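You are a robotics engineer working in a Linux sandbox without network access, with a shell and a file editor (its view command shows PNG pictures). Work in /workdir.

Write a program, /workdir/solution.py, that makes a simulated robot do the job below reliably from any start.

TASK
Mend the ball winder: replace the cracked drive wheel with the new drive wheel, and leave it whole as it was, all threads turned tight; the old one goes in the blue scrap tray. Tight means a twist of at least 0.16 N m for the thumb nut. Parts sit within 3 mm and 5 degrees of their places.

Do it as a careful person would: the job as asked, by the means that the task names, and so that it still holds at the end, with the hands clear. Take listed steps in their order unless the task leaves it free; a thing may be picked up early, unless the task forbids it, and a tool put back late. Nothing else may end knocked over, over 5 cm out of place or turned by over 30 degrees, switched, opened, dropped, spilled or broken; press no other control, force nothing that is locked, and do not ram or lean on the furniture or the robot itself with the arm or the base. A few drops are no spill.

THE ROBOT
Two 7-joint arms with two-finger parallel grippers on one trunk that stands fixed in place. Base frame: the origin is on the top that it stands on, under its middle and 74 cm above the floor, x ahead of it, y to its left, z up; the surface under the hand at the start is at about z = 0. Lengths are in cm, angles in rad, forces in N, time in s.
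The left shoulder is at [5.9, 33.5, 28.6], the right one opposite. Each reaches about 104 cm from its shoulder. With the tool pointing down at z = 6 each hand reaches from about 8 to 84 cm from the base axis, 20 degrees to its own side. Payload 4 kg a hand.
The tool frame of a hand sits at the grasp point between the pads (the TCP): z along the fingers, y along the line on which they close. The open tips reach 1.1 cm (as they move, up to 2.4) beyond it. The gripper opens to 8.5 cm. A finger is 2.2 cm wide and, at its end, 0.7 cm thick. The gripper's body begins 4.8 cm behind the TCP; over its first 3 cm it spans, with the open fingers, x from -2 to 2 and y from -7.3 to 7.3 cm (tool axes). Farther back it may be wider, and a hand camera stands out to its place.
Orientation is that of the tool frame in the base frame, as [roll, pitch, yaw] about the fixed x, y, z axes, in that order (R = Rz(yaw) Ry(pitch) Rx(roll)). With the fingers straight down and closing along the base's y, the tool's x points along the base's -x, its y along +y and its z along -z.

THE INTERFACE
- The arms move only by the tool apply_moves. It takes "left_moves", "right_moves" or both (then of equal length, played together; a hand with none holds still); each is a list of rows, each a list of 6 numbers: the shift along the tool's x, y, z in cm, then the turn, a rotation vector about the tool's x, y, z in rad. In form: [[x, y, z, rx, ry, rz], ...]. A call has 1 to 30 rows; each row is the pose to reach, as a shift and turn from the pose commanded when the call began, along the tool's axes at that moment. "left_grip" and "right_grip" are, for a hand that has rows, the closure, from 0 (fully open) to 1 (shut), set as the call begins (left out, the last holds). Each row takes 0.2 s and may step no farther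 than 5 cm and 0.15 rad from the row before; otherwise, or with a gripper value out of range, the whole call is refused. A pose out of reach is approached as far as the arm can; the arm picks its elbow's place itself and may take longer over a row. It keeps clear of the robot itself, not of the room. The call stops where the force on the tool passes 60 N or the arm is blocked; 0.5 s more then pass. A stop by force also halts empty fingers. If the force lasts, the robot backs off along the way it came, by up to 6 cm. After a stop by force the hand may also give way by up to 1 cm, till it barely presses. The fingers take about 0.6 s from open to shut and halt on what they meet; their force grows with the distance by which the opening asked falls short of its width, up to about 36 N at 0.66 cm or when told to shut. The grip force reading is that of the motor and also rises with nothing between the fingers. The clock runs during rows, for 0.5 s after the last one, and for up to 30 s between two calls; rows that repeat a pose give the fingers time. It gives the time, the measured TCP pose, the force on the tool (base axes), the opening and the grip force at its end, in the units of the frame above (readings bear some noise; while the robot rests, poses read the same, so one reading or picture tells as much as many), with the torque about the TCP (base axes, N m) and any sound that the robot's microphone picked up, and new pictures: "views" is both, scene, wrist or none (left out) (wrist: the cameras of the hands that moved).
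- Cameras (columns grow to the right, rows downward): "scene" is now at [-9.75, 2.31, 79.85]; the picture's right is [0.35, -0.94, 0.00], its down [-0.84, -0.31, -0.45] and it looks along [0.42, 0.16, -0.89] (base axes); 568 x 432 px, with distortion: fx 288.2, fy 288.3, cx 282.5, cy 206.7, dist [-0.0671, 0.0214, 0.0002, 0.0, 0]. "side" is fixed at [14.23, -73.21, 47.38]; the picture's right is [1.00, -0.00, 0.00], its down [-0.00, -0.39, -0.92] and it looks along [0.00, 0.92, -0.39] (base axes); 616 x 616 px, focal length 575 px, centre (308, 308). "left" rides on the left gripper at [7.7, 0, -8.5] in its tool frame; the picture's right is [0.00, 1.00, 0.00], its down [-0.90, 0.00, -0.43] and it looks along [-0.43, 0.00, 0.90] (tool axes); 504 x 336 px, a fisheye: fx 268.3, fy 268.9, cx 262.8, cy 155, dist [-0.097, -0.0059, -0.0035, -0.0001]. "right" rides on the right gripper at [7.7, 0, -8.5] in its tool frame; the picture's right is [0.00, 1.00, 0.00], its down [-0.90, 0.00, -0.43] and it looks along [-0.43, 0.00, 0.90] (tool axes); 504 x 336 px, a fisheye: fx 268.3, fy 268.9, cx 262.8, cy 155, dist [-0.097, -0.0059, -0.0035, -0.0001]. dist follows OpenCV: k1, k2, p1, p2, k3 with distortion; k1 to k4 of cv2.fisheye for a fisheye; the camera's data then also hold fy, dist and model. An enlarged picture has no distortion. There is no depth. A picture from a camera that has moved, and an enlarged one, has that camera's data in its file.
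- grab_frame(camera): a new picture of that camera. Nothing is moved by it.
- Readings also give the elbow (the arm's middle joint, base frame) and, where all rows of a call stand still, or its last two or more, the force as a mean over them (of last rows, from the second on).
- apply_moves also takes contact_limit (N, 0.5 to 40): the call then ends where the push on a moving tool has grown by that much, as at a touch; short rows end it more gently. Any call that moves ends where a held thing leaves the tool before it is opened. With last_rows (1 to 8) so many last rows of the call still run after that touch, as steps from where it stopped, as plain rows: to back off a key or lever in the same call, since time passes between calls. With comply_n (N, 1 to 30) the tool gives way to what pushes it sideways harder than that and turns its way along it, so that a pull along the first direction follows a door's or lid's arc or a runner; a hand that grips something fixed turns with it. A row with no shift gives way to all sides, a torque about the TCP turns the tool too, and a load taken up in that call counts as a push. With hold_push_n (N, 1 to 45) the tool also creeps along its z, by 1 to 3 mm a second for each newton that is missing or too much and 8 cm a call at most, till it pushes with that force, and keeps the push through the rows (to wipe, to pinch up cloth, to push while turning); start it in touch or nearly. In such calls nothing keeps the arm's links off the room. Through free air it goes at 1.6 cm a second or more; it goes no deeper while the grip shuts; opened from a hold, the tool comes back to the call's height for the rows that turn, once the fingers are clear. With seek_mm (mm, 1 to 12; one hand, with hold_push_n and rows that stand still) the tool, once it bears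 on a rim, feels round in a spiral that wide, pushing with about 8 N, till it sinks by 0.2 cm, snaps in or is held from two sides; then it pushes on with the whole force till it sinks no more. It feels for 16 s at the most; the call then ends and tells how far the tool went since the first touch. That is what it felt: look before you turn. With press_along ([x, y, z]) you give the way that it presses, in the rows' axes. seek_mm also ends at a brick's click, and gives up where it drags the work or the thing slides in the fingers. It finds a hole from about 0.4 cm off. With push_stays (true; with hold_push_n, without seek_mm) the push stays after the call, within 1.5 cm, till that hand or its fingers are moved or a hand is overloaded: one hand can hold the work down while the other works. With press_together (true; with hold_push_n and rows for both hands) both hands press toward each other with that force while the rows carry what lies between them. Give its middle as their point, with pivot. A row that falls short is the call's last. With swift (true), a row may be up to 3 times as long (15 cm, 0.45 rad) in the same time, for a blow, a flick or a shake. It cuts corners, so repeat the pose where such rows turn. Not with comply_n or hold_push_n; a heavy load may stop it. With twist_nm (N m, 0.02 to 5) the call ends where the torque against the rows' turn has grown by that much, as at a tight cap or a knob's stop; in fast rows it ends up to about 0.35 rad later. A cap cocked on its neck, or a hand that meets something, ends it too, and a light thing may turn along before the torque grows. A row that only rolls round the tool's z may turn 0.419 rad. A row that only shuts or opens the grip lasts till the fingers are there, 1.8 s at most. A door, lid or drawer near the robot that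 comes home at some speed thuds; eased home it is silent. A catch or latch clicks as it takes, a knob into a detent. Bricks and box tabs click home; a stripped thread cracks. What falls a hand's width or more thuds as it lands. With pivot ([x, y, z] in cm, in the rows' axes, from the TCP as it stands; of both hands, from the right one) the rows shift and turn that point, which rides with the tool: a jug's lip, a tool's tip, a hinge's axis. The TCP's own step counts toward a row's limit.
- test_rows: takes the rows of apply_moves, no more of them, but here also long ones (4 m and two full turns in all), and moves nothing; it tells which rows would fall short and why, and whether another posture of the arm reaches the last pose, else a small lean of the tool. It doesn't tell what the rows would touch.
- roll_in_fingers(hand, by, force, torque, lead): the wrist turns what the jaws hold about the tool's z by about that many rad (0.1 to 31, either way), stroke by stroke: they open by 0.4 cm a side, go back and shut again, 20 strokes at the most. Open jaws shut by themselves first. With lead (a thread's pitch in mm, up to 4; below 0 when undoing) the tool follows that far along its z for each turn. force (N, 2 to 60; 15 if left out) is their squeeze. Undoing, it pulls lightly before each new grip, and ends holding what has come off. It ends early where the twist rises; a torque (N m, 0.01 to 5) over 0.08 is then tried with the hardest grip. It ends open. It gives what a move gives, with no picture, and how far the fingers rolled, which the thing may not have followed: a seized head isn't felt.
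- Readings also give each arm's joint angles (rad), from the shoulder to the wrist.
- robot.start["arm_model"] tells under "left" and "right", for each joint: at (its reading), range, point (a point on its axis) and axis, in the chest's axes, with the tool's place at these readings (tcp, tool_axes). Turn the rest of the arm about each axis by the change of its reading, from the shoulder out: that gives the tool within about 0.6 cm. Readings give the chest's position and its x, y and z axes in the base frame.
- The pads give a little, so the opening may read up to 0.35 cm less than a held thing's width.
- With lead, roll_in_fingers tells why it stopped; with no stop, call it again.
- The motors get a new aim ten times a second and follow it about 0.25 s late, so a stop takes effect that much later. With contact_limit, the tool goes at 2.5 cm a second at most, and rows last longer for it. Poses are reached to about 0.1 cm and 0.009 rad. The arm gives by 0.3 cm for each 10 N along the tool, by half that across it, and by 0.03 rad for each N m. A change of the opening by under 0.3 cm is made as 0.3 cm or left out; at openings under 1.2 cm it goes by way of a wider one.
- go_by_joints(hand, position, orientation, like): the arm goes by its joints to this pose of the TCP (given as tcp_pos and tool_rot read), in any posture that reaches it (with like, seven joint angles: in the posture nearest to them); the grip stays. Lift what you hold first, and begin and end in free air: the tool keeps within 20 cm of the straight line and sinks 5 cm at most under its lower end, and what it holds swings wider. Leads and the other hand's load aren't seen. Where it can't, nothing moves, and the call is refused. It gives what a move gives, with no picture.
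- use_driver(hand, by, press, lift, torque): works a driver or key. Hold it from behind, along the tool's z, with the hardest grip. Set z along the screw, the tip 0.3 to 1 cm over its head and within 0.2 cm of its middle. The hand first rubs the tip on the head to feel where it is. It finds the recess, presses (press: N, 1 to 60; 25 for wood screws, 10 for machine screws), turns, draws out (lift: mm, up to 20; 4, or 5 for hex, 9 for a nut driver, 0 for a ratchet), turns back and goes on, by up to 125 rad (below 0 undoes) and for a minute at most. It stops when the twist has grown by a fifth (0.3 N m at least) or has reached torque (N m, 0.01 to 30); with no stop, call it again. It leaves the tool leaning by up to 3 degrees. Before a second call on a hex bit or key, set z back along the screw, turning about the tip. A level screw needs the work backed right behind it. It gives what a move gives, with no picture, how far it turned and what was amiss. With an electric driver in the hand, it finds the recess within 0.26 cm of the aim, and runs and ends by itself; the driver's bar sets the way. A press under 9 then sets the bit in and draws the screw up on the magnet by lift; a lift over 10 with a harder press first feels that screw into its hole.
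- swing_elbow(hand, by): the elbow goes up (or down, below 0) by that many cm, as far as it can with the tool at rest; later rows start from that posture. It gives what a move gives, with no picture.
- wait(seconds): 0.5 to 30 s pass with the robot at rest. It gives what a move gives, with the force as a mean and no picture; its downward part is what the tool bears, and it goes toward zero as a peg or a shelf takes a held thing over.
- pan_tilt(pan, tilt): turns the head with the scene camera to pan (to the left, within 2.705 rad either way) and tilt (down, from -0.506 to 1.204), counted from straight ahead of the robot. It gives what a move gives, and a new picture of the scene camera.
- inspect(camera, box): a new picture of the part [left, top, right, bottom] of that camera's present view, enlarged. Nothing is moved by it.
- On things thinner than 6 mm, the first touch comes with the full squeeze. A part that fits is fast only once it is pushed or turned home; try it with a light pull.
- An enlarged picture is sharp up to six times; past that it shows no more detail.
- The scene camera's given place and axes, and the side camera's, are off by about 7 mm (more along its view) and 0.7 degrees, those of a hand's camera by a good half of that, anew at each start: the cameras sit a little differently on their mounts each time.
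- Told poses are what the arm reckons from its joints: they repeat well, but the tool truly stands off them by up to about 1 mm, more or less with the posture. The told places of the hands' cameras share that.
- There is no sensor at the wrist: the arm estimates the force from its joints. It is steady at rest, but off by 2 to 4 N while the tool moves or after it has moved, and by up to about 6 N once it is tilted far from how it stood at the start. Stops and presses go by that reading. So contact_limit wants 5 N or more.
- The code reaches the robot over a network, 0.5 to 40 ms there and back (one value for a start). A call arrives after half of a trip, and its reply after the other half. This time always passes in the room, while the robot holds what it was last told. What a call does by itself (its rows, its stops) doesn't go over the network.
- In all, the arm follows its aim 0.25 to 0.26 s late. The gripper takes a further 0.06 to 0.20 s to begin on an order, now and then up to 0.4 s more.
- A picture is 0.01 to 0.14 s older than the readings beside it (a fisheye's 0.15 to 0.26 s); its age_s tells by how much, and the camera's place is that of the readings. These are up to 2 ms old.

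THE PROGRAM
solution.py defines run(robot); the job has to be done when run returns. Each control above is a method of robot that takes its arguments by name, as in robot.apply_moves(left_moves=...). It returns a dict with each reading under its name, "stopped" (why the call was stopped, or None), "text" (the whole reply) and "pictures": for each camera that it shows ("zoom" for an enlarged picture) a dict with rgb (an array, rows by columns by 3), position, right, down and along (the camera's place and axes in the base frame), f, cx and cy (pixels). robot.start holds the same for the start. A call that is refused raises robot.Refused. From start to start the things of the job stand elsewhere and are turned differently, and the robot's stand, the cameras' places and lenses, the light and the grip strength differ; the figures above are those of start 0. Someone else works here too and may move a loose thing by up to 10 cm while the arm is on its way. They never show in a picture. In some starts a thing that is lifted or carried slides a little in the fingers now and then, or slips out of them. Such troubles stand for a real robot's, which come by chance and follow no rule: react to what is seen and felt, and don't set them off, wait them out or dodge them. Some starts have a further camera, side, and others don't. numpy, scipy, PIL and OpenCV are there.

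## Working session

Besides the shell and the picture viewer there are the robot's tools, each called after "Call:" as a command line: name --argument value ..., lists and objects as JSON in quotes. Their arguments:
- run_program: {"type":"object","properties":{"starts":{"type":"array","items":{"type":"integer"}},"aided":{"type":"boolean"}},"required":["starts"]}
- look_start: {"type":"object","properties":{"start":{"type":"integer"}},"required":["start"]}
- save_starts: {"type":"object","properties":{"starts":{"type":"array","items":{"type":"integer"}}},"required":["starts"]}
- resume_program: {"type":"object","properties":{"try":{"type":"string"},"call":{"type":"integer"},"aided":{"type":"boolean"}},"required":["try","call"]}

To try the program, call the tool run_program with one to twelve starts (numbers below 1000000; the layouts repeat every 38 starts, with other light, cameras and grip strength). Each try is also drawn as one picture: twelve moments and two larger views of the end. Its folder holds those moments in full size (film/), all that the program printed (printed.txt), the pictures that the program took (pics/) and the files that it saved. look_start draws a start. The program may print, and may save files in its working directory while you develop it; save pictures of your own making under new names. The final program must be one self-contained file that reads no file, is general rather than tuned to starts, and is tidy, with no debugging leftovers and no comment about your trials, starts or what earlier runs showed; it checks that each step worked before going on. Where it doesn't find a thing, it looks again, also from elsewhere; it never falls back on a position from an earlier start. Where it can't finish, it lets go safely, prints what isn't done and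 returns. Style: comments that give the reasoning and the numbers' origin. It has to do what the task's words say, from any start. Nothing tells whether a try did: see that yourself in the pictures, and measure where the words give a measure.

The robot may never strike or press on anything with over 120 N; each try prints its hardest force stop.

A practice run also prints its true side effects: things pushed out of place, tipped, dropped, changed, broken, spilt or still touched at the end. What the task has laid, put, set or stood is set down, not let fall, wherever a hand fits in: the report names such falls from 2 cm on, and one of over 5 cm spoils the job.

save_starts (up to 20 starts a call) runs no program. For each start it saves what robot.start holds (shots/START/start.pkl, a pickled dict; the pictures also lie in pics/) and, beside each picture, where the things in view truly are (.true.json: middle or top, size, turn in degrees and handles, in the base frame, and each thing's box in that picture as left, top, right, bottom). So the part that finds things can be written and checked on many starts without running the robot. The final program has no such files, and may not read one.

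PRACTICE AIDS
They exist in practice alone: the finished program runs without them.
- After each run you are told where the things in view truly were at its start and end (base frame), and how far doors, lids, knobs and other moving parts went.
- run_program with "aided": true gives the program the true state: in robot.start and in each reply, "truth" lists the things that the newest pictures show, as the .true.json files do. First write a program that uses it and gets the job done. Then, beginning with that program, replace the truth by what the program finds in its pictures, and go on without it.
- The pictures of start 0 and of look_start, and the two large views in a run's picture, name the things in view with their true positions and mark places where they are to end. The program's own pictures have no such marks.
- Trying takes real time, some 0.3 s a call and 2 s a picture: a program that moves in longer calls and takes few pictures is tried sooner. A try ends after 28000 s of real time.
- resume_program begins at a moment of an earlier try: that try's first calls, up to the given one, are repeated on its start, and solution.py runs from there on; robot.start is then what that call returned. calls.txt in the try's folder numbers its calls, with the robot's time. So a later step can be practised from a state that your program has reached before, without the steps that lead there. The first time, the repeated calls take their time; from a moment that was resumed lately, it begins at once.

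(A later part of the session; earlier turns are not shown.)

```bash
cd /workdir; wc src/*.py; cat src/d_hand.py
```

```text
  384  2597 20051 src/a_vision.py
   80   647  5256 src/b_things.py
   98   631  5307 src/c_room.py
  333  2097 16468 src/d_hand.py
  192  1502 11506 src/e_scene.py
  603  3674 31232 src/f_job.py
   11    49   381 src/z_run.py
 1701 11197 90201 total


# -------------------------------------------------------------------------------------------------
# The robot: its cameras and its hands
# -------------------------------------------------------------------------------------------------

class Trouble(Exception):
    """A step went wrong in a way that another attempt may mend."""


class Impasse(Exception):
    """The job can't go on."""


class Link:
    """Calls the robot and keeps its latest readings."""

    def __init__(self, robot):
        self.robot, self.reading = robot, robot.start
        self.deadline = robot.start["time"] + 2400  # several times what the job takes

    def __call__(self, control, **arguments):
        if self.reading["time"] > self.deadline:
            self.deadline += 120  # time to let go
            raise Impasse("it has taken too long")
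        try:
            reply = getattr(self.robot, control)(**arguments)
        except self.robot.Refused as refusal:
            raise Trouble(f"{control} was refused: {refusal}") from refusal
        if "left_tcp_pos" in reply:
            self.reading = reply
        return reply


class Camera:
    """The head's camera; a hand is one, too."""

    def __init__(self, link, name):
        self.link, self.name = link, name
        self.lens = link.reading["pictures"][name]

    def eye(self):
        return camera_pose(self.lens)

    def picture(self, data):
        return Picture(data)

    def overview(self):
        self.lens = self.link("grab_frame", camera=self.name)["pictures"][self.name]
        return self.picture(self.lens)

    def close_up(self, middle, radius):
        """An enlarged picture of a ball around `middle`, or None if that lies out of view."""
        eye, (rows, columns) = self.eye(), self.lens["rgb"].shape[:2]
        pixel = project(self.lens, eye, middle)
        if not (0 < pixel[0] < columns and 0 < pixel[1] < rows):
            return None
        half = np.clip(self.lens["f"] * radius / np.linalg.norm(middle - eye[:3, 3]), 42, rows / 2)
        pixel = np.clip(pixel, half, np.array([columns, rows]) - half)
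        corners = [int(value) for value in (*(pixel - half), *(pixel + half))]
        return self.picture(self.link("inspect", camera=self.name, box=corners)["pictures"]["zoom"])


def tool_pose(place, heading, lean=0.0):
    """Fingers down with the camera toward `heading`, then leaning about the line on which they close."""
    return upright(*place, heading) @ pose_of(turn=(np.pi, 0, 0)) @ pose_of(turn=(0, lean, 0))


def fingertip(gap):
    """How far the tips stand beyond the TCP. They swing on 5.7 cm links: 1.1 cm open, 2.4 cm shut."""
    return 1.08 + np.sqrt(5.715 ** 2 - (gap / 2 - 0.49) ** 2) - 4.304


def pads(gap):
    """The edges of the finger pads that the hand's camera sees, in the tool frame: black rubber
    on grey metal, measured in close-ups. They end 0.3 cm short of where the tips touch."""
    tip, rims = fingertip(gap) - 0.305, []
    root, near, far = tip - 3.4, 1.066, -0.97
    for side in (1, -1):
        face, seam, back = side * (gap / 2 + np.array([-0.032, 0.162, 0.667]))
        rims += [line((near, face, tip), (near, back, tip), 16), line((near, seam, root), (near, back, root), 12),
                 line((near, face, tip), (far, face, tip), 10), line((far, face, tip), (far, face, tip - 2.5), 8),
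                 line((near, back, tip), (near, back, root), 12), line((near, seam, tip), (near, seam, root), 8)]
    return Shape(rims=rims)


def fingers(gap):
    """What the gripper hides from its own camera: the pads, their links and the palm."""
    tip, inner = fingertip(gap) - 0.305, gap / 2
    blocks = [(inner - 0.07, inner + 0.8, 1.13, tip + 0.07), (inner + 0.3, inner + 1.5, 1.0, tip - 0.9),
              (inner + 0.3, inner + 4.5, 1.5, tip - 3.2)]
    prisms = [(box(-half, half, *sorted((side * a, side * b))), -8, end) for a, b, half, end in blocks for side in (1, -1)]
    return Shape(prisms=[*prisms, (box(-2, 2, -7.3, 7.3), -8, -4.8)])


FREE_TO_SLIDE = [0.5, 0.03, 0.5, 0.01, 0.2, 0.03]  # a part can slide along the pads and swing between them


class Hand(Camera):
    WRIST = 30.95         # from the TCP back to the wrist's centre
    REACH = (25.5, 72.0)  # shoulder to wrist: the elbow's range gives 24.4 to 73.5
    TWIST = 2.75          # the last joint ends at 3.05 rad, where the camera faces the shoulder

    def __init__(self, link, name):
        super().__init__(link, name)
        self.outward = 1 if name == "left" else -1
        self.shoulder = np.array([6.0, 33.0 * self.outward, 28.6])
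        self.mount = inverse(self.pose) @ camera_pose(self.lens)
        self.load = None  # the part in the fingers
        self.hold = None  # its pose in the tool frame
        self.width = 0.0  # its width between the pads
        self.first_seen = None  # that pose as a picture showed it at the grasp
        self.waiting = False

    def read(self, name):
        return self.link.reading[f"{self.name}_{name}"]

    @property
    def pose(self):
        return pose_of(self.read("tcp_pos"), Rotation.from_euler("xyz", self.read("tool_rot")).as_rotvec())

    @property
    def held(self):
        return self.pose @ self.hold

    @property
    def gap(self):
        return self.read("finger_gap")

    @property
    def holds(self):
        return self.gap > self.width - 0.6

    def carry(self, load, hold=None, width=0.0):
        """Notes what the fingers hold. The hold of what they let go stays known."""
        self.load, self.width, self.hold = load, width, self.hold if hold is None else hold

    # Seeing

    def eye(self):
        return self.pose @ self.mount

    def picture(self, data):
        load = [(self.load, self.pose @ self.hold)] if self.load else []
        return Picture(data, self.eye(), [(fingers(self.gap), self.pose), *load])

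    def calibrate(self):
        """The camera's told place is off by several millimetres, far more than the parts' play on
        the axle. Its own pads, seen at two openings, show where it really sits."""
        views = []
        for gap in (5.5, 1.8):
            self.set_gap(gap)
            picture = self.close_up(moved(self.pose, (0.5, 0, 0.3)), gap / 2 + 1.9)
            picture.blinds = []
            views.append((picture, [(pads(self.gap), inverse(self.mount))]))
        eye = self.eye()
        shifts = np.mgrid[-1.5:1.51:0.1, -1.5:1.51:0.1, -3:3.01:0.3].reshape(3, -1).T  # four times the likely error
        score = sum(picture.edge_score(group[0][0], self.pose, shifts @ eye[:3, :3].T) for picture, group in views)
        seen, share = fit(views, eye @ pose_of(shifts[score.argmax()]), [0.3] * 3 + [0.006] * 3, 0.15)
        if share > 0.7:
            self.mount = self.mount @ inverse(seen) @ eye
        return share > 0.7

    def view_of_load(self):
        picture = self.close_up(moved(self.held, (0, 0, 1)), min(self.load.radius, 4.5) + 1.5)
        picture.blinds.pop()
        return picture

    def fit_load(self, picture, hold, spread, reach):
        """The hold that a picture shows. `spread` is along and about the level axes of the hand."""
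        frame = upright(*(self.pose @ hold)[:3, 3], yaw_of(self.pose))
        local = inverse(frame) @ self.pose @ hold
        seen, share = fit([(picture, [(self.load, local)])], frame, spread, reach)
        return inverse(self.pose) @ seen @ local, share

    def note_hold(self):
        """Just after a grasp the part still stands upright at a known height, so a picture tells
        exactly where it sits. A free fit of it is kept for comparison."""
        picture = self.view_of_load()
        self.hold = self.fit_load(picture, self.hold, [0.1, 0.02, 0.005, 0.002, 0.002, 0.01], 0.2)[0]
        self.first_seen = self.fit_load(picture, self.hold, FREE_TO_SLIDE, 0.2)[0]

    def check_hold(self):
        """Corrects the hold if the part has slid in the fingers. One view shows depth poorly, but
        with the same error each time, so the change since the grasp is what counts."""
        picture = self.view_of_load()
        seen, share = max((self.fit_load(picture, self.first_seen, FREE_TO_SLIDE, reach) for reach in (0.2, 0.8)),
                          key=lambda result: result[1])
        change = inverse(self.first_seen) @ seen
        if share < CLEAR_FIT:
            raise Trouble(f"the {self.load.name} sits askew in the fingers")
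        if np.linalg.norm(change[:3, 3]) > 0.15 or tilt_of(change) > 0.03:
            self.hold, self.first_seen = self.hold @ change, seen

    # What the arm can do

    def wrist(self, poses):
        return poses[..., :3, 3] - self.WRIST * poses[..., :3, 2]

    def bearing(self, poses):
        wrist = self.wrist(poses) - self.shoulder
        return np.arctan2(wrist[..., 1], wrist[..., 0]), np.linalg.norm(wrist, axis=-1)

    def twist(self, pose):
        """The camera's heading, counted from the way that the arm points."""
        return wrap(yaw_of(pose) - self.bearing(pose)[0])

    def winding(self):
        """The present twist, with any whole turn that the last joint has made on top."""
        joint = -self.outward * self.read("joint angles")[6]
        return joint + wrap(self.twist(self.pose) - joint)

    def slack(self, poses):
        reach = self.bearing(poses)[1]
        return np.minimum(reach - self.REACH[0], self.REACH[1] - reach)

    def strain(self, poses, space, balls, least_gap=0.5):
        """How ill each of these poses suits the arm, with the way up from it: 0 if it suits well,
        infinite if it is out of reach, beyond the wrist's stop or too near something."""
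        slack = np.minimum(self.slack(poses), self.slack(raised(poses, 8)))
        twist, clearance = np.abs(self.twist(poses)), space.clearance(poses, balls)
        cost = (np.maximum(12 - slack, 0) / 8) ** 2 + 2 * np.maximum(twist - 2, 0)
        cost += np.maximum(2 - clearance, 0) + 6 * np.maximum(0.5 - clearance, 0)
        neighbour = np.linalg.norm((self.wrist(poses) - self.shoulder * [1, -1, 1])[:, :2], axis=1)
        cost += np.maximum(18 - neighbour, 0)  # at about 14 cm from the other shoulder the arms meet
        return np.where((slack > 0) & (twist < self.TWIST) & (clearance > least_gap), cost, np.inf)

    def balls(self, gap, load=None, hold=None):
        """The hand as balls (x, y, z, radius) in the tool frame, with a part in it."""
        balls = [(7.7, 0, -9.3, 2.4), (4.5, 0, -10, 2.4), (-5.2, 0, -8, 2.6), (0, 0, -7, 2.3), (0, 0, -12, 4.5),
                 (0, 0, -20, 7), (0, 0, -30, 7)]  # the camera and its bracket, a box opposite, the body
        for side in (1, -1):
            balls += [(0, side * (gap / 2 + 0.4), fingertip(gap) - 1.2, 1.2), (0, side * (gap / 2 + 1.8), -2.5, 1.6),
                      (0, side * 5.3, -6.5, 2.3), (0, side * 2.7, -6.8, 2.3)]
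        for outline, foot, _ in load.prisms if load else ():
            middle = (outline.max(axis=0) + outline.min(axis=0)) / 2
            radius = np.linalg.norm(outline - middle, axis=1).max()
            balls.append((*moved(hold, (*middle, foot + radius)), radius))
        return np.array(balls)

    def path(self, start, goal, twist, step=4.0, bulge=0.0):
        """Poses from `start`, where the wrist is wound by `twist`, to `goal`, within the limits of
        a row. The wrist turns the way that keeps it off its stop; `bulge` bows the line sideways."""
        turn = self.twist(goal) - twist + wrap(self.bearing(goal)[0] - self.bearing(start)[0])
        leans = [turn_of(inverse(tool_pose((0, 0, 0), yaw_of(pose))) @ pose) for pose in (start, goal)]
        run = goal[:3, 3] - start[:3, 3]
        aside = bulge * np.array([-run[1], run[0], 0]) / max(np.linalg.norm(run[:2]), 1e-6)
        count = int(max(np.hypot(np.linalg.norm(run), 4 * bulge) / step,
                        np.hypot(turn, np.linalg.norm(leans[1] - leans[0])) / 0.135)) + 1
        return np.array([tool_pose(start[:3, 3] + share * run + 4 * share * (1 - share) * aside, yaw_of(start) + share * turn)
                         @ pose_of(turn=leans[0] + share * (leans[1] - leans[0]))
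                         for share in np.arange(1, count + 1) / count])

    def route(self, start, goal, twist, space, balls, step):
        """The lowest free way up, across and down, or None. Low, so that a part that slips out has
        not far to fall; bowed where the straight line meets something or leaves the arm's reach."""
        options = [(height + 0.4 * abs(bulge), height, bulge) for bulge in (0, 4, -4, 8, -8, 14, -14)
                   for height in np.arange(min(start[2, 3], goal[2, 3]), 42, 2.0)]
        best, least = None, np.inf
        for cost, height, bulge in sorted(options):
            if cost >= least:
                break
            up, over = (raised(pose, max(height - pose[2, 3], 0)) for pose in (start, goal))
            across = self.path(up, over, twist, step, bulge)
            clearance = space.clearance(across, balls).min()
            cost += 6 * max(2 - clearance, 0)  # the arm cuts corners by up to a centimetre
            if cost < least and clearance > 0.5 and self.slack(across).min() > min(self.slack(up), 0) - 0.3:
                legs = [self.path(start, up, self.twist(start), step), [up]] if height > start[2, 3] + 0.1 else []
                legs += [across]
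                if height > goal[2, 3] + 0.1:
                    legs += [[over], self.path(over, goal, self.twist(goal), step)]  # repeated, to keep the corner
                best, least = np.vstack(legs), cost
        return best

    def rows(self, start, poses):
        rows, last = [], np.zeros(3)
        for step in inverse(start) @ poses:
            turn = turn_of(step)
            beyond = turn * (1 - 2 * np.pi / max(np.linalg.norm(turn), 1e-9))  # the same turn, the long way round
            last = min(turn, beyond, key=lambda option: np.linalg.norm(option - last))
            rows.append([float(value) for value in (*step[:3, 3], *last)])
        return {f"{self.name}_moves": rows}

    def can_follow(self, *legs):
        """Asks the robot; a call takes 30 rows, so long legs are thinned out."""
        count = 30 if len(legs) == 1 else 14
        poses = np.vstack([np.array(leg)[np.unique(np.linspace(len(leg) - 1, 0, count).astype(int))] for leg in legs])
        return "short" not in self.link("test_rows", **self.rows(self.pose, poses))["text"]

    # Moving

    def move(self, rows, gap=None, **options):
        """One call of apply_moves. Tells whether it ran to its end."""
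        if gap is not None:
            options[f"{self.name}_grip"] = float(np.clip(1 - gap / 8.5, 0, 1))
        self.waiting = False
        reply = self.link("apply_moves", **rows, **options)
        if not self.holds:
            raise Trouble(f"the {self.load.name} has slipped out of the fingers")
        return not reply["stopped"]

    def follow(self, poses, gap=None):
        start = self.pose
        for piece in np.array_split(poses, (len(poses) + 21) // 22):
            if not self.move(self.rows(start, piece), gap) or np.linalg.norm(self.pose[:3, 3] - piece[-1][:3, 3]) > 1:
                raise Trouble(f"the {self.name} hand was stopped on its way")
            start = piece[-1]

    def go(self, goal, step=2.0):
        """A short straight move, corrected till the tool stands within 0.3 mm."""
        for _ in range(3):
            self.follow(self.path(self.pose, goal, self.winding(), step))
            if np.linalg.norm(self.pose[:3, 3] - goal[:3, 3]) < 0.03:
                break

    def rise(self, height, step=1.0, **options):
        """Straight up, or down below 0. Tells whether it went all the way."""
        count = int(min(abs(height) / step + 1, 30))
        poses = np.array([raised(self.pose, height * (i + 1) / count) for i in range(count)])
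        return self.move(self.rows(self.pose, poses), **options)

    def roll(self, by, sink=0.0, step=0.41, **options):
        """Turns about the tool's z, clockwise from above, while it advances by `sink`."""
        count = int(abs(by) / step) + 1
        rows = [[0, 0, float(sink * (i + 1) / count), 0, 0, float(by * (i + 1) / count)] for i in range(count)]
        return self.move({f"{self.name}_moves": rows}, **options)

    def set_gap(self, gap):
        self.roll(0, gap=gap)

    def rest(self):
        """Lets the arm come to rest: a picture is up to 0.26 s old, and forces are steady only then."""
        self.link("wait", seconds=0.5)
```

```bash
cd /workdir; sed -n 1,330p src/f_job.py
```

```text
# -------------------------------------------------------------------------------------------------
# The job
# -------------------------------------------------------------------------------------------------

HOVER = 6.2      # from this high over a grip the hand's camera has the part in the middle of its view
OPENING = 2.0    # how much wider than a part the fingers open
BY_TOUCH = -0.5  # the least gap on a way down that is guarded by touch: the balls overstate the hand by that
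STROKE = 4.4     # rad: one turn of the wrist at the nut, well within its stops
TOUCH = 7.0      # N: just over the 2 to 4 N by which the force reading wanders in a move
TIGHT = 0.16     # N m, as the task asks


class Grip:
    """A way to take a part: the tool's pose in the part's frame, the width between the pads, the
    poses to which the part may go in it, and how much this way is disliked."""

    def __init__(self, pose, width, goals, cost, spare=OPENING):
        self.pose, self.width, self.goals, self.cost, self.opening = pose, width, goals, cost, width + spare


def upright_grips(part, goals, leans=None):
    """The pads' middle lies over the bore, with the lowest corner of their 2.2 cm wide tips at the
    part's holding height. A hand leans only where it has to: near its own shoulder, or at the end of
    its reach; and little on the flat nut and collar."""
    for lean in leans or ([0, 0.15, -0.15] if part.radius < 2 else np.arange(-4, 5) * 0.11):
        for heading in np.arange(0, 2 * np.pi - 0.01, min(part.period, np.pi) or np.pi / 12):
            pad = tool_pose((0, 0, part.hold + 0.65 * np.cos(lean) + 1.1 * abs(np.sin(lean))), heading, lean)
            yield Grip(pad @ pose_of((0, 0, 0.65 - fingertip(part.width))), part.width, goals, 8 * abs(lean))


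def stray_grips(part, place, parking):
    """Grips on a small part that lies in any way. They turn it toward upright: the hand takes it
    leaning one way and leaves it leaning the other, by up to the 0.77 rad that its camera allows.
    That stands a nut from its head on its rim, and a part left past its balance topples upright.
    Where there is no room for that, the part is only moved to where there is."""
    across, flat = {NUT: (((0, 0, 0.85), NUT.width), ((0, 0, 0.7), 1.4)),  # each a point, and the width there
                    COLLAR: (((0, 0, 0.45), COLLAR.width), ((0, 0, 0.45), 0.9)),
                    CRANK: (((5.79, 0, 3.1), 1.96), ((2.4, 0, 0.7), 1.4))}[part]
    tilt, axis = tilt_of(place), np.arctan2(place[1, 2], place[0, 2])
    moves = [(0, 0, 9), (0.3, 0, 10), (0.55, 0, 11)]  # each a lean, the part's turn and a cost
    if 0.8 < tilt < 2.4:
        options = [(across, bearing, way) for way in [(0.55, 1.2, 0), (0.3, 1.0, 1), (0, 0.77, 3)]
                   for bearing in ([axis, axis + np.pi] if part is COLLAR else [axis])]  # its faces are alike
        options += [(flat if i % 2 else across, axis + i * np.pi / 2, way) for i in range(4) for way in moves]
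    else:
        options = [(across, i * np.pi / 12, way) for i in range(24) for way in [(0.73, 1.5, 0)] * int(tilt > 2.4) + moves]
    for (pivot, width), bearing, (lean, turn, cost) in options:
        frame = upright(*moved(place, pivot), bearing)
        height = frame[2, 3] - part.lowest(place) - 0.15  # over the pads' lowest corner
        depth = np.clip((height - 1.1 * np.sin(lean)) / np.cos(lean), 0.2, 0.5)
        shift = np.clip(1.1 - (height - depth * np.cos(lean)) / np.sin(lean), 0, 0.9) if lean else 0
        left = pose_of(turn=(0, -turn, 0)) @ inverse(frame) @ place
        corners = moved(pose_of(turn=(0, lean - turn, 0)), [(side - shift, 0, -depth) for side in (1.1, -1.1)])
        goals = parking @ raised(left, -min(part.lowest(left), corners[:, 2].min() - 0.2))
        for heading in (0, np.pi):
            tool = frame @ pose_of(turn=(0, lean, 0)) @ tool_pose((-shift, 0, fingertip(width) - depth), heading)
            yield Grip(inverse(place) @ tool, width, goals, cost, spare=1.2)


class Job:
    def __init__(self, robot):
        self.link = Link(robot)
        self.head = Camera(self.link, "scene")
        self.hands = [Hand(self.link, "left"), Hand(self.link, "right")]
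        self.bench = Bench()
        for camera in (self.head, *self.hands):
            self.bench.room.carve(camera.picture(camera.lens))
        self.crank_yaw = None  # how the crank stood on the winder
        self.last_held = None  # where a part was last let go or lost
        self.steps = [(self.survey, WINDER),  # what is still to do
                      (self.take_off, NUT), (self.take_off, COLLAR), (self.take_off, CRANK), (self.scrap, OLD_WHEEL),
                      (self.put_on, NEW_WHEEL), (self.put_on, CRANK), (self.put_on, COLLAR), (self.put_on, NUT),
                      (self.turn_back, CRANK), (self.tighten, NUT), (self.check, OLD_WHEEL)]

    # Getting about

    def travel(self, hand, goal, gap=None):
        """Takes the first free way that the robot confirms. Close to the other arm, a hand may have
        to step aside before it can rise."""
        space, balls = self.bench.space(), hand.balls(max(hand.gap, gap or 0), hand.load, hand.hold)
        for aside in [None, (0, 4 * hand.outward), (4, 0), (-4, 0), (0, -4 * hand.outward)]:
            start = upright(*aside) @ hand.pose if aside else hand.pose
            poses = hand.route(start, goal, hand.winding(), space, balls, 3.0 if hand.load else 4.5)
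            if poses is None or aside and space.clearance(start[None], balls)[0] < 0.5:
                continue
            poses = np.vstack([[start], poses]) if aside else poses
            if hand.can_follow(poses):
                hand.follow(poses, gap)
                hand.rest()
                return
        raise Trouble(f"the {hand.name} hand has no free way")

    def stand_by(self, hand):
        """Takes a hand out of the way: high up and outward, but over the mat, so short of any wall."""
        if not hand.waiting:
            aside = np.clip(self.bench.room.mat_ends(hand.outward) - 15 - abs(hand.shoulder[1]), 0, 26)
            bearing = hand.outward * np.arcsin(aside / 32)
            self.travel(hand, tool_pose(hand.shoulder + (32 * np.cos(bearing), 32 * np.sin(bearing), 9), bearing))
            hand.waiting = True

    def other(self, hand):
        return self.hands[hand is self.hands[0]]

    # Finding things

    def viewpoints(self):
        """Cameras to search with: first as they stand, then from other places."""
        yield from sorted([self.head, *self.hands], key=lambda camera: getattr(camera, "waiting", False))
        for hand in self.hands:
            if not hand.load:
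                self.stand_by(hand)
        for pan in (0.6, -0.6, 0.0):
            self.link("pan_tilt", pan=pan, tilt=1.15)
            yield self.head
        self.free_hands()
        for hand in self.hands:
            self.stand_by(self.other(hand))
            for x, y in ((38, 33), (36, 12), (26, 0)):
                heading = np.arctan2(hand.outward * y - hand.shoulder[1], x - hand.shoulder[0])
                with suppress(Trouble):
                    self.travel(hand, tool_pose((x, hand.outward * y, 33), heading))
                yield hand

    def search(self, shape, near=np.eye(4), radius=75):
        """Looks for a thing in whole pictures, and checks each likely place in a close-up: wool and
        the leaflet's drawings can look alike from afar."""
        for camera in self.viewpoints():
            picture = camera.overview()
            for score, pose in self.bench.candidates(picture, shape, near, radius, 3):
                if score > 0.7 and self.bench.look(camera, shape, pose, 2.0):
                    self.bench.room.explain(shape, self.bench.places[shape])
                    return
        raise Impasse(f"I can't find the {shape.name}")

    def survey(self, winder):
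        """Maps the free space, calibrates the hands' cameras and finds the things of the job."""
        for hand in sorted(self.hands, key=lambda hand: -hand.outward * hand.pose[1, 3]):  # the outer one first
            self.stand_by(hand)
            if not (hand.calibrate() or hand.calibrate()):
                raise Impasse(f"the {hand.name} camera doesn't show its fingers")
            hand.waiting = True
        for camera in (self.head, *self.hands):
            self.bench.room.carve(camera.overview())
        self.bench.stack = {part: upright(z=part.seat) for part in (OLD_WHEEL, CRANK, COLLAR, NUT)}
        for shape in (winder, TRAY, NEW_WHEEL):
            self.search(shape)

    def locate(self, hand, shape):
        """Checks from close by where a thing is. Gives the picture if it is still within 3 cm of
        where it was; if not, somebody has moved it, and it is looked for."""
        before = self.bench.places[shape]
        picture = self.bench.look(hand, shape)
        if picture is None and not isinstance(shape, Part):
            picture = self.bench.look(hand, shape, radius=11)
        if picture is None:
            self.last_held = before
            self.find(shape) if isinstance(shape, Part) else self.search(shape)
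            return None
        if shape is WINDER and not hand.load:  # a part in the fingers hides the axle
            self.bench.note_turns(picture)
        return picture if apart(before, self.bench.places[shape]) < 3 else None

    # Choosing a grip

    def leaving(self, hand, part, hold, opening, goals, space):
        """How ill it suits a hand to leave a part at each of these goals. The axle has room for its parts."""
        if self.bench.over_axle(goals[0]):
            return hand.strain(goals @ inverse(hold), space, hand.balls(opening), BY_TOUCH)
        return hand.strain(goals @ inverse(hold), space, hand.balls(opening, part, hold))

    def ranked(self, part, place, grips):
        """Each grip with each hand that can do it and its best goal, best first."""
        grips, ways = [grip for grip in grips if len(grip.goals)], []
        if not grips:
            return ways
        here, there = self.bench.space_at(part, place), self.bench.space_at(part, grips[0].goals[0])
        for grip in grips:
            for hand in self.hands:
                start = place @ grip.pose
                cost = self.leaving(hand, part, inverse(grip.pose), grip.opening, grip.goals, there)
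                cost += hand.strain(start[None], here, hand.balls(grip.opening), BY_TOUCH)
                cost += grip.cost + 0.7 * hand.waiting + 0.03 * apart(grip.goals, place) + 0.1 * abs(hand.twist(start))
                cost += 3 * abs(start[2, 1])  # coming straight down, fingers that lean sideways may graze the part
                ways.append((cost.min(), hand, grip, grip.goals[cost.argmin()]))
        return [way[1:] for way in sorted(ways, key=lambda way: way[0]) if np.isfinite(way[0])]

    def choose(self, part, place, grips):
        """The best way that the robot confirms from end to end, as (hand, grip, goal), or None."""
        space = self.bench.space(but=[part])
        for hand, grip, goal in self.ranked(part, place, grips)[:24]:
            self.stand_by(self.other(hand))
            start, end = place @ grip.pose, goal @ grip.pose
            over_end = raised(end, OVER_AXLE - goal[2, 3] if self.bench.over_axle(goal) else 3)
            reach = hand.route(hand.pose, raised(start, HOVER), hand.winding(), space, hand.balls(grip.opening), 4)
            carry = hand.route(start, over_end, hand.twist(start), space, hand.balls(grip.width, part, inverse(grip.pose)), 4)
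            if reach is not None and carry is not None and hand.can_follow(reach, [start], carry, [end]):
                return hand, grip, goal
        return None

    # Taking and leaving

    def take(self, part, goals, leans=None):
        """Grips an upright part so that it can go to one of the goals. Gives the hand, or None if
        there is no such grip."""
        bench = self.bench
        for _ in range(5):
            expected = bench.place_of(part)
            way = self.choose(part, expected, upright_grips(part, goals, leans))
            if way is None:
                return None
            hand, grip, _ = way
            self.travel(hand, raised(expected @ grip.pose, HOVER), grip.opening)
            if not self.locate(hand, WINDER if part in bench.stack else part):
                continue
            place = bench.place_of(part)
            turned = wrap(yaw_of(place) - yaw_of(expected), part.period) if part.period else 0
            place = upright(*place[:3, 3], yaw_of(expected) + turned)
            if abs(turned) < 0.1 and apart(place, expected) < 1:
                self.grasp(hand, part, place, grip)
                return hand
        raise Trouble(f"the {part.name} doesn't stay where I see it")

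    def grasp(self, hand, part, place, grip):
        goal = place @ grip.pose
        hand.go(raised(goal, HOVER - 1))
        if not hand.rise(goal[2, 3] - hand.pose[2, 3], 0.5, contact_limit=TOUCH):
            raise Trouble(f"the fingers have touched something over the {part.name}")
        hand.go(goal)
        hand.set_gap(0)
        if abs(hand.gap - grip.width) > 0.4:
            raise Trouble(f"the fingers have missed the {part.name}")
        # The pads draw the part to the middle between them, and square it.
        miss = inverse(hand.pose) @ goal
        hand.carry(part, pose_of(miss[:3, 3] * [1, 0, 1], turn_of(miss) * [0, 1, 0]) @ inverse(grip.pose), grip.width)

    def lift(self, hand):
        """Draws the gripped part straight up, off the axle if it sits there."""
        start = hand.pose
        height = max(OVER_AXLE - hand.held[2, 3], 1.5) if self.bench.over_axle(hand.held) else 1.5
        if not hand.rise(height, 0.5, contact_limit=15):
            part = hand.load
            hand.go(start)
            self.let_go(hand)
            raise Trouble(f"the {part.name} doesn't come free")
        self.bench.remove(hand.load)

    def aim(self, hand, goals):
        """Of these poses for the part in the fingers, the one that suits the arm best."""
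        if len(goals):
            space = self.bench.space_at(hand.load, goals[0])
            cost = self.leaving(hand, hand.load, hand.hold, hand.width + OPENING, goals, space)
            cost += 0.03 * apart(goals, hand.held) + 0.1 * np.abs(hand.twist(goals @ inverse(hand.hold)) - hand.winding())
            if np.isfinite(cost).any():
                return goals[cost.argmin()]
        raise Trouble(f"the {hand.name} hand can't bring the {hand.load.name} there")

    def bring(self, hand, goals, height, onto=None):
        """Carries the part in the fingers till its foot is `height` over one of the goals, and
        gives that goal. With `onto`, the goals are poses on that thing, which is checked from there."""
        for _ in range(4):
            base = self.bench.places[onto] if onto else np.eye(4)
            goal = self.aim(hand, base @ goals)
            self.travel(hand, raised(goal, height) @ inverse(hand.hold))
            hand.check_hold()
            if onto is None:
                return goal
            if self.locate(hand, onto):
                seen = self.bench.places[onto]
                if onto is TRAY:  # its four sides look alike
                    seen = upright(*seen[:3, 3], yaw_of(base))
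                return seen @ inverse(base) @ goal
            if not hand.load:  # it was set down for the search
                break
        raise Trouble(f"the {onto.name} doesn't stay where I see it")

    def let_go(self, hand):
        """Opens the fingers and draws them straight up. Gives the pose in which the part was left."""
        self.last_held = hand.held
        hand.carry(None)
        hand.set_gap(hand.gap + OPENING)
        hand.rise(HOVER + 0.3, 1.5)
        hand.rest()
        return self.last_held

    def lower(self, hand, goal, height):
        """Lowers the part in the fingers from `height` over a goal, till it bears on what is there."""
        hand.go(raised(goal, height) @ inverse(hand.hold))
        hand.rise(goal[2, 3] - 0.15 - hand.held[2, 3], 0.2, contact_limit=TOUCH)

    def set_down(self, hand, goals, onto=None):
        part = hand.load
        goal = self.bring(hand, goals, 5 if onto else 3, onto)
        self.lower(hand, goal, 2.4 if onto else 1.5)
        if hand.held[2, 3] > goal[2, 3] + 0.5:
            raise Trouble(f"something lies under the {part.name}")
        left = self.let_go(hand)
        if not self.bench.look(hand, part, upright(*left[:2, 3], goal[2, 3], yaw_of(left)), 1.5):
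            raise Trouble(f"the {part.name} doesn't lie where I left it")

    def fetch(self, part, goals, onto):
        """Lifts a part with a hand that can bring it to one of the goals. Where neither can do
        both, one hand first sets it down where both reach it; or, failing that, anywhere else."""
        for _ in range(4):
            between = None
            hand = self.take(part, self.bench.places[onto] @ goals)
            if hand is None:
                between = self.bench.parking(part, self.hands)
                hand = self.take(part, between)
            if hand is None:
                self.shift(part, self.bench.place_of(part))
                self.find(part)
                continue
            hand.note_hold()
            self.lift(hand)
            if between is None:
                return hand
            self.set_down(hand, between)
        raise Impasse(f"I can't reach the {part.name}")

    # The thumb nut

    def stroke(self, hand, by, step=0.41):
        """Takes a new grip on the nut and turns it by one sweep of the wrist, clockwise above 0,
        following its thread. Tells whether it turned freely."""
        hand.carry(None)
        hand.set_gap(NUT.width + 1.1)
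        hand.roll(hand.winding() - by / 2)
        hand.set_gap(0)
```

```bash
cd /workdir; sed -n 330,620p src/f_job.py; cat src/z_run.py
```

```text
        hand.set_gap(0)
        if abs(hand.gap - NUT.width) > 0.4:
            raise Trouble("the fingers have missed the thumb nut")
        foot = hand.held[2, 3]
        sink = np.clip(by * PITCH / (2 * np.pi), min(foot - THREAD_START - 0.1, 0), max(foot - NUT.seat + 0.05, 0))
        free = hand.roll(by, sink, step, twist_nm=0.3 if by > 0 else 1.0)
        return free

    def strokes_to(self, hand, height):
        return abs(hand.held[2, 3] - height) / PITCH * 2 * np.pi / STROKE

    def unscrew(self, hand):
        """Turns the nut off its thread. A lift of 5 mm tells when it is off: while the thread still
        holds, the winder's weight pulls back with about 15 N."""
        for _ in range(18):
            self.stroke(hand, -STROKE)
            if self.strokes_to(hand, THREAD_START + 0.1) < 1:
                pull = hand.read("force")[2]
                hand.rise(0.5, 0.15)
                if pull - hand.read("force")[2] < 6:
                    hand.carry(NUT, hand.hold, NUT.width)
                    return
                hand.rise(-0.5, 0.15)
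        raise Trouble("the thumb nut doesn't come off its thread")

    def twist_borne(self, hand):
        """Turns a little further against the nut, and measures at rest how hard: the reading's
        offset changes with every move, so it is compared with that after the fingers open."""
        hand.set_gap(0)
        hand.roll(0.08)
        hand.rest()
        loaded = hand.read("ft_torque")[2]
        hand.set_gap(NUT.width + 1.1)
        hand.rest()
        return loaded - hand.read("ft_torque")[2]

    def screw_down(self, hand):
        """Past its seat the nut resists by 1.35 N m a radian. The aim is well over what the task
        asks, as the reading is good to about 0.05 N m only; the pads slip before the thread strips."""
        for _ in range(24):
            near = self.strokes_to(hand, NUT.seat) < 2  # slowly from here on: a stop comes late
            if self.stroke(hand, STROKE, 0.15 if near else 0.41) and not near:
                continue
            for _ in range(4):
                twist = self.twist_borne(hand)
                if twist > TIGHT + 0.12:
                    return
                if twist < 0.1:
                    break
        raise Trouble("the thumb nut doesn't get tight")

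    # Putting a part on the axle

    def slide_on(self, hand, seat):
        """Lowers the part in the fingers along the axle. It has only about 0.5 mm of play, so it may
        catch on the axle's tip, its shoulder or the hub; then the hand feels for the way on."""
        hand.rise(seat - 0.1 - hand.held[2, 3], 0.25, contact_limit=TOUCH)
        for _ in range(3):
            if hand.held[2, 3] < seat + 0.25:
                return
            down = [float(value) for value in -hand.pose[2, :3]]
            hand.move({f"{hand.name}_moves": [[0] * 6] * 5}, hold_push_n=8, seek_mm=3, press_along=down)
        if hand.held[2, 3] > seat + 0.25:
            raise Trouble(f"the {hand.load.name} doesn't slide down the axle")

    # Parts that have fallen

    def views_of(self, place, radius, lowest):
        """Pictures of what lies within `radius` of a place, from two sides, with the tool at least
        `lowest` over the mat."""
        shifts = [(0, 0), (5, 0), (-5, 0), (0, 5), (0, -5), (12, 0), (-12, 0)]
        poses = np.array([tool_pose((*(place[:2, 3] + shift), lowest + up), heading, lean) for shift in shifts
                          for up in (0, 4, 8) for lean in (0, 0.3, -0.3) for heading in np.arange(12) * np.pi / 6])
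        cost = 0.4 * apart(poses, place) + 0.25 * poses[:, 2, 3] + 30 * (1 + poses[:, 2, 2])
        cost[poses[:, 0, 3] < 2] = np.inf  # behind the shoulders the arms wind up against their stops
        space = self.bench.space()
        hand, cost = min(((hand, cost + hand.strain(poses, space, hand.balls(8.5)) + hand.waiting
                           + 0.1 * np.abs(hand.twist(poses) - hand.winding())) for hand in self.hands),
                         key=lambda option: np.sort(option[1])[:20].sum())
        self.stand_by(self.other(hand))
        pictures = []
        for _ in range(8):
            best = cost.argmin()
            if len(pictures) == 2 or not np.isfinite(cost[best]):
                break
            try:
                self.travel(hand, poses[best], 8.5)
            except Trouble:
                cost[best] = np.inf
                continue
            pictures += filter(None, [hand.close_up(np.r_[place[:2, 3], max(place[2, 3], 1.5)], radius)])
            cost[np.linalg.norm(moved(poses, [hand.mount[:3, 3]])[:, 0] - hand.eye()[:3, 3], axis=1) < 11] = np.inf
        for picture in pictures:
            self.bench.room.carve(picture)
        return pictures

    def guesses(self, part, near):
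        """Places at which a lost part seems to lie: first around where it was last, then as far as
        it may roll, then anywhere. One that has landed on the axle's tip stands 13 cm high, so the
        fingers stay above that."""
        for i, offset in enumerate([(0, 0), *circle(22, corners=6)]):
            middle = upright(*(near[:2, 3] + offset))
            found = self.bench.fallen(self.views_of(middle, 16, 16), part, middle, 16)
            yield from [pose for merit, _, pose in found[:2 if i else 5] if merit > 1.0]
        for camera in self.viewpoints():
            found = self.bench.candidates(camera.overview(), part, np.eye(4), 75, 3)
            yield from [pose for score, pose in found if score > 0.55]

    def examine(self, part, near):
        """The pose of a lost part, from close-ups of each likely place. The part itself has a merit
        of about 2, less if it leans on something; look-alikes such as the wheel's tyre reach 1.55.
        So a weaker fit is taken only where nothing better turns up."""
        tried, found = [], []
        for guess in self.guesses(part, near):
            if len(tried) < 24 and all(apart(guess, other) > 1.5 for other in tried):
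                tried.append(guess)
                top = moved(guess, np.vstack(part.corners))[:, 2].max()
                pictures = self.views_of(guess @ upright(x=2.5 * (part is CRANK)), min(part.radius, 5) + 2.5, top + 6)
                for merit, share, pose in self.bench.fallen(pictures, part, guess, 1 + part.radius / 2)[:1]:
                    if merit > 1.7 and share > 0.6:
                        return pose
                    found += [(merit + share, pose)] * (share > 0.5)
        if not found:
            raise Impasse(f"I can't find the {part.name}")
        return max(found, key=lambda result: result[0])[1]

    def shift(self, part, place):
        """Takes a part that lies badly, and leaves it on a free place of the mat, as upright as it can."""
        bench = self.bench
        bench.places[part] = self.last_held = place
        parking = np.vstack([bench.parking(part, [hand]) for hand in self.hands])
        bench.remove(part)
        is_wheel = part in (OLD_WHEEL, NEW_WHEEL)
        grips = list(upright_grips(part, parking)) if tilt_of(place) < (1.3 if is_wheel else 0.8) else []
        grips += [] if is_wheel else stray_grips(part, place, parking)
        way = self.choose(part, place, grips)
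        if way is None:
            raise Impasse(f"the {part.name} lies where I can't grip it")
        hand, grip, goal = way
        self.travel(hand, raised(place @ grip.pose, HOVER), grip.opening)
        self.grasp(hand, part, place, grip)
        self.lift(hand)
        self.travel(hand, raised(goal, 3) @ inverse(hand.hold))
        self.lower(hand, goal, 1.5)
        self.let_go(hand)

    def find(self, part):
        """Finds a part that has fallen or been moved, and handles it till it stands upright on the mat."""
        self.bench.remove(part)
        for _ in range(7):
            place = self.examine(part, self.last_held)
            if tilt_of(place) < 0.06 and place[2, 3] < TRAY_FLOOR + 0.2:
                self.bench.places[part] = upright(*place[:2, 3], TRAY_FLOOR * (place[2, 3] > 0.2), yaw_of(place))
                return
            self.shift(part, place)
        raise Impasse(f"the {part.name} doesn't stay upright")

    def free_hands(self):
        """Sets down what a hand still holds, and takes the fingers up clear of everything."""
        for hand in self.hands:
            if hand.load:
                self.bench.remove(hand.load)
                self.last_held = hand.held
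                if hand.holds:
                    self.lift(hand)
                    lying = inverse(upright(*hand.held[:2, 3], hand.load.lowest(hand.held))) @ hand.held
                    goal = self.aim(hand, self.bench.parking(hand.load, [hand]) @ lying)
                    self.travel(hand, raised(goal, 3) @ inverse(hand.hold))
                    self.lower(hand, goal, 2.5)
                    self.let_go(hand)
                hand.carry(None)
            if not hand.waiting:
                hand.set_gap(max(hand.gap, 4.5))
                hand.rise(max(16 - hand.pose[2, 3], 0))

    # The steps. Each starts from the state that the bench is in, so it can be tried again.

    def take_off(self, part):
        if part not in self.bench.stack:
            return
        hand = self.take(part, np.vstack([self.bench.parking(part, [hand]) for hand in self.hands]), [0] * (part is NUT))
        if hand is None:
            raise Impasse(f"I can't reach the {part.name}")
        if self.crank_yaw is None:
            self.crank_yaw = yaw_of(self.bench.stack[CRANK])
        if part is NUT:
            self.unscrew(hand)
        hand.note_hold()
        self.lift(hand)
        self.set_down(hand, self.bench.parking(part, [hand]))

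    def scrap(self, part):
        goals = turns_of(upright(z=TRAY_FLOOR), 0)
        self.set_down(self.fetch(part, goals, TRAY), goals, TRAY)

    def put_on(self, part):
        bench = self.bench
        seat, yaw = THREAD_START if part is NUT else part.seat, self.crank_yaw
        if part is CRANK:  # its square hole has to meet the hub
            yaw += wrap(yaw_of(bench.stack[NEW_WHEEL]) - yaw, np.pi / 2)
        goals = turns_of(upright(z=seat, yaw=yaw), part.period)
        hand = self.fetch(part, goals, WINDER)
        goal = self.bring(hand, goals, OVER_AXLE - seat, WINDER)
        hand.go(raised(goal, AXLE_TOP + 0.5 - seat) @ inverse(hand.hold))
        self.slide_on(hand, seat)
        left = self.let_go(hand)
        bench.stack[part] = upright(z=seat, yaw=yaw_of(left) - yaw_of(bench.places[WINDER]))
        picture = self.locate(hand, WINDER)
        if picture is None or bench.seated(picture, part) is None:
            bench.remove(part)
            raise Trouble(f"the {part.name} doesn't sit on the axle")

    def turn_back(self, part):
        """Turns the crank to where it stood, if handling the other parts has turned it."""
        bench = self.bench
        if abs(wrap(yaw_of(bench.stack[part]) - self.crank_yaw)) > 0.06:
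            goal = upright(z=part.seat, yaw=self.crank_yaw)
            hand = self.take(part, bench.places[WINDER] @ goal[None])
            if hand:
                hand.go(bench.places[WINDER] @ goal @ inverse(hand.hold))
                self.let_go(hand)
                self.locate(hand, WINDER)

    def tighten(self, part):
        if part not in self.bench.stack:
            self.put_on(part)
        hand = self.take(part, turns_of(self.bench.place_of(part), 0), [0])
        if hand is None:
            raise Impasse("I can't reach the thumb nut")
        self.screw_down(hand)
        self.let_go(hand)
        self.bench.stack[part] = upright(z=part.seat)
        if self.locate(hand, WINDER) is None or self.bench.stack[part][2, 3] > part.seat + 0.25:
            raise Trouble("the thumb nut has stuck short of its seat")

    def check(self, part):
        """Makes sure that the scrapped wheel still lies in the tray, as somebody may have moved it."""
        if apart(self.bench.places[part], self.bench.places[TRAY]) < 2.5:
            self.last_held = self.bench.places[part]
            for camera in self.viewpoints():
                camera.overview()
                if self.bench.look(camera, part, radius=2.5):
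                    return
            self.find(part)
        self.scrap(part)

    def attempt(self, step, thing):
        for again in range(6):
            try:
                if again:
                    self.free_hands()
                if step != self.survey and thing not in (*self.bench.places, *self.bench.stack):
                    self.find(thing)
                return step(thing)
            except Trouble as trouble:
                print(f"Trying again: {trouble}.")
        raise Impasse("it went wrong six times")

    def mend(self):
        while self.steps:
            self.attempt(*self.steps[0])
            del self.steps[0]

    def leave(self):
        """Leaves nothing in the fingers, and the hands clear. A part for which there is no way to
        a free place is set down on whatever lies under it."""
        with suppress(Trouble, Impasse):
            self.free_hands()
        for hand in self.hands:
            with suppress(Trouble, Impasse):
                if hand.load:
                    hand.rise(-hand.load.lowest(hand.held), 0.5, contact_limit=TOUCH)
                    self.let_go(hand)
                self.stand_by(hand)


def run(robot):
    job = Job(robot)
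    try:
        job.mend()
        print("The ball winder is mended.")
    except Exception as failure:  # whatever it is, the hands still have to let go
        left = ", ".join(f"{step.__name__.replace('_', ' ')} the {thing.name}" for step, thing in job.steps)
        print(f"I had to stop: {failure}. Not done: {left}.")
    job.leave()
```

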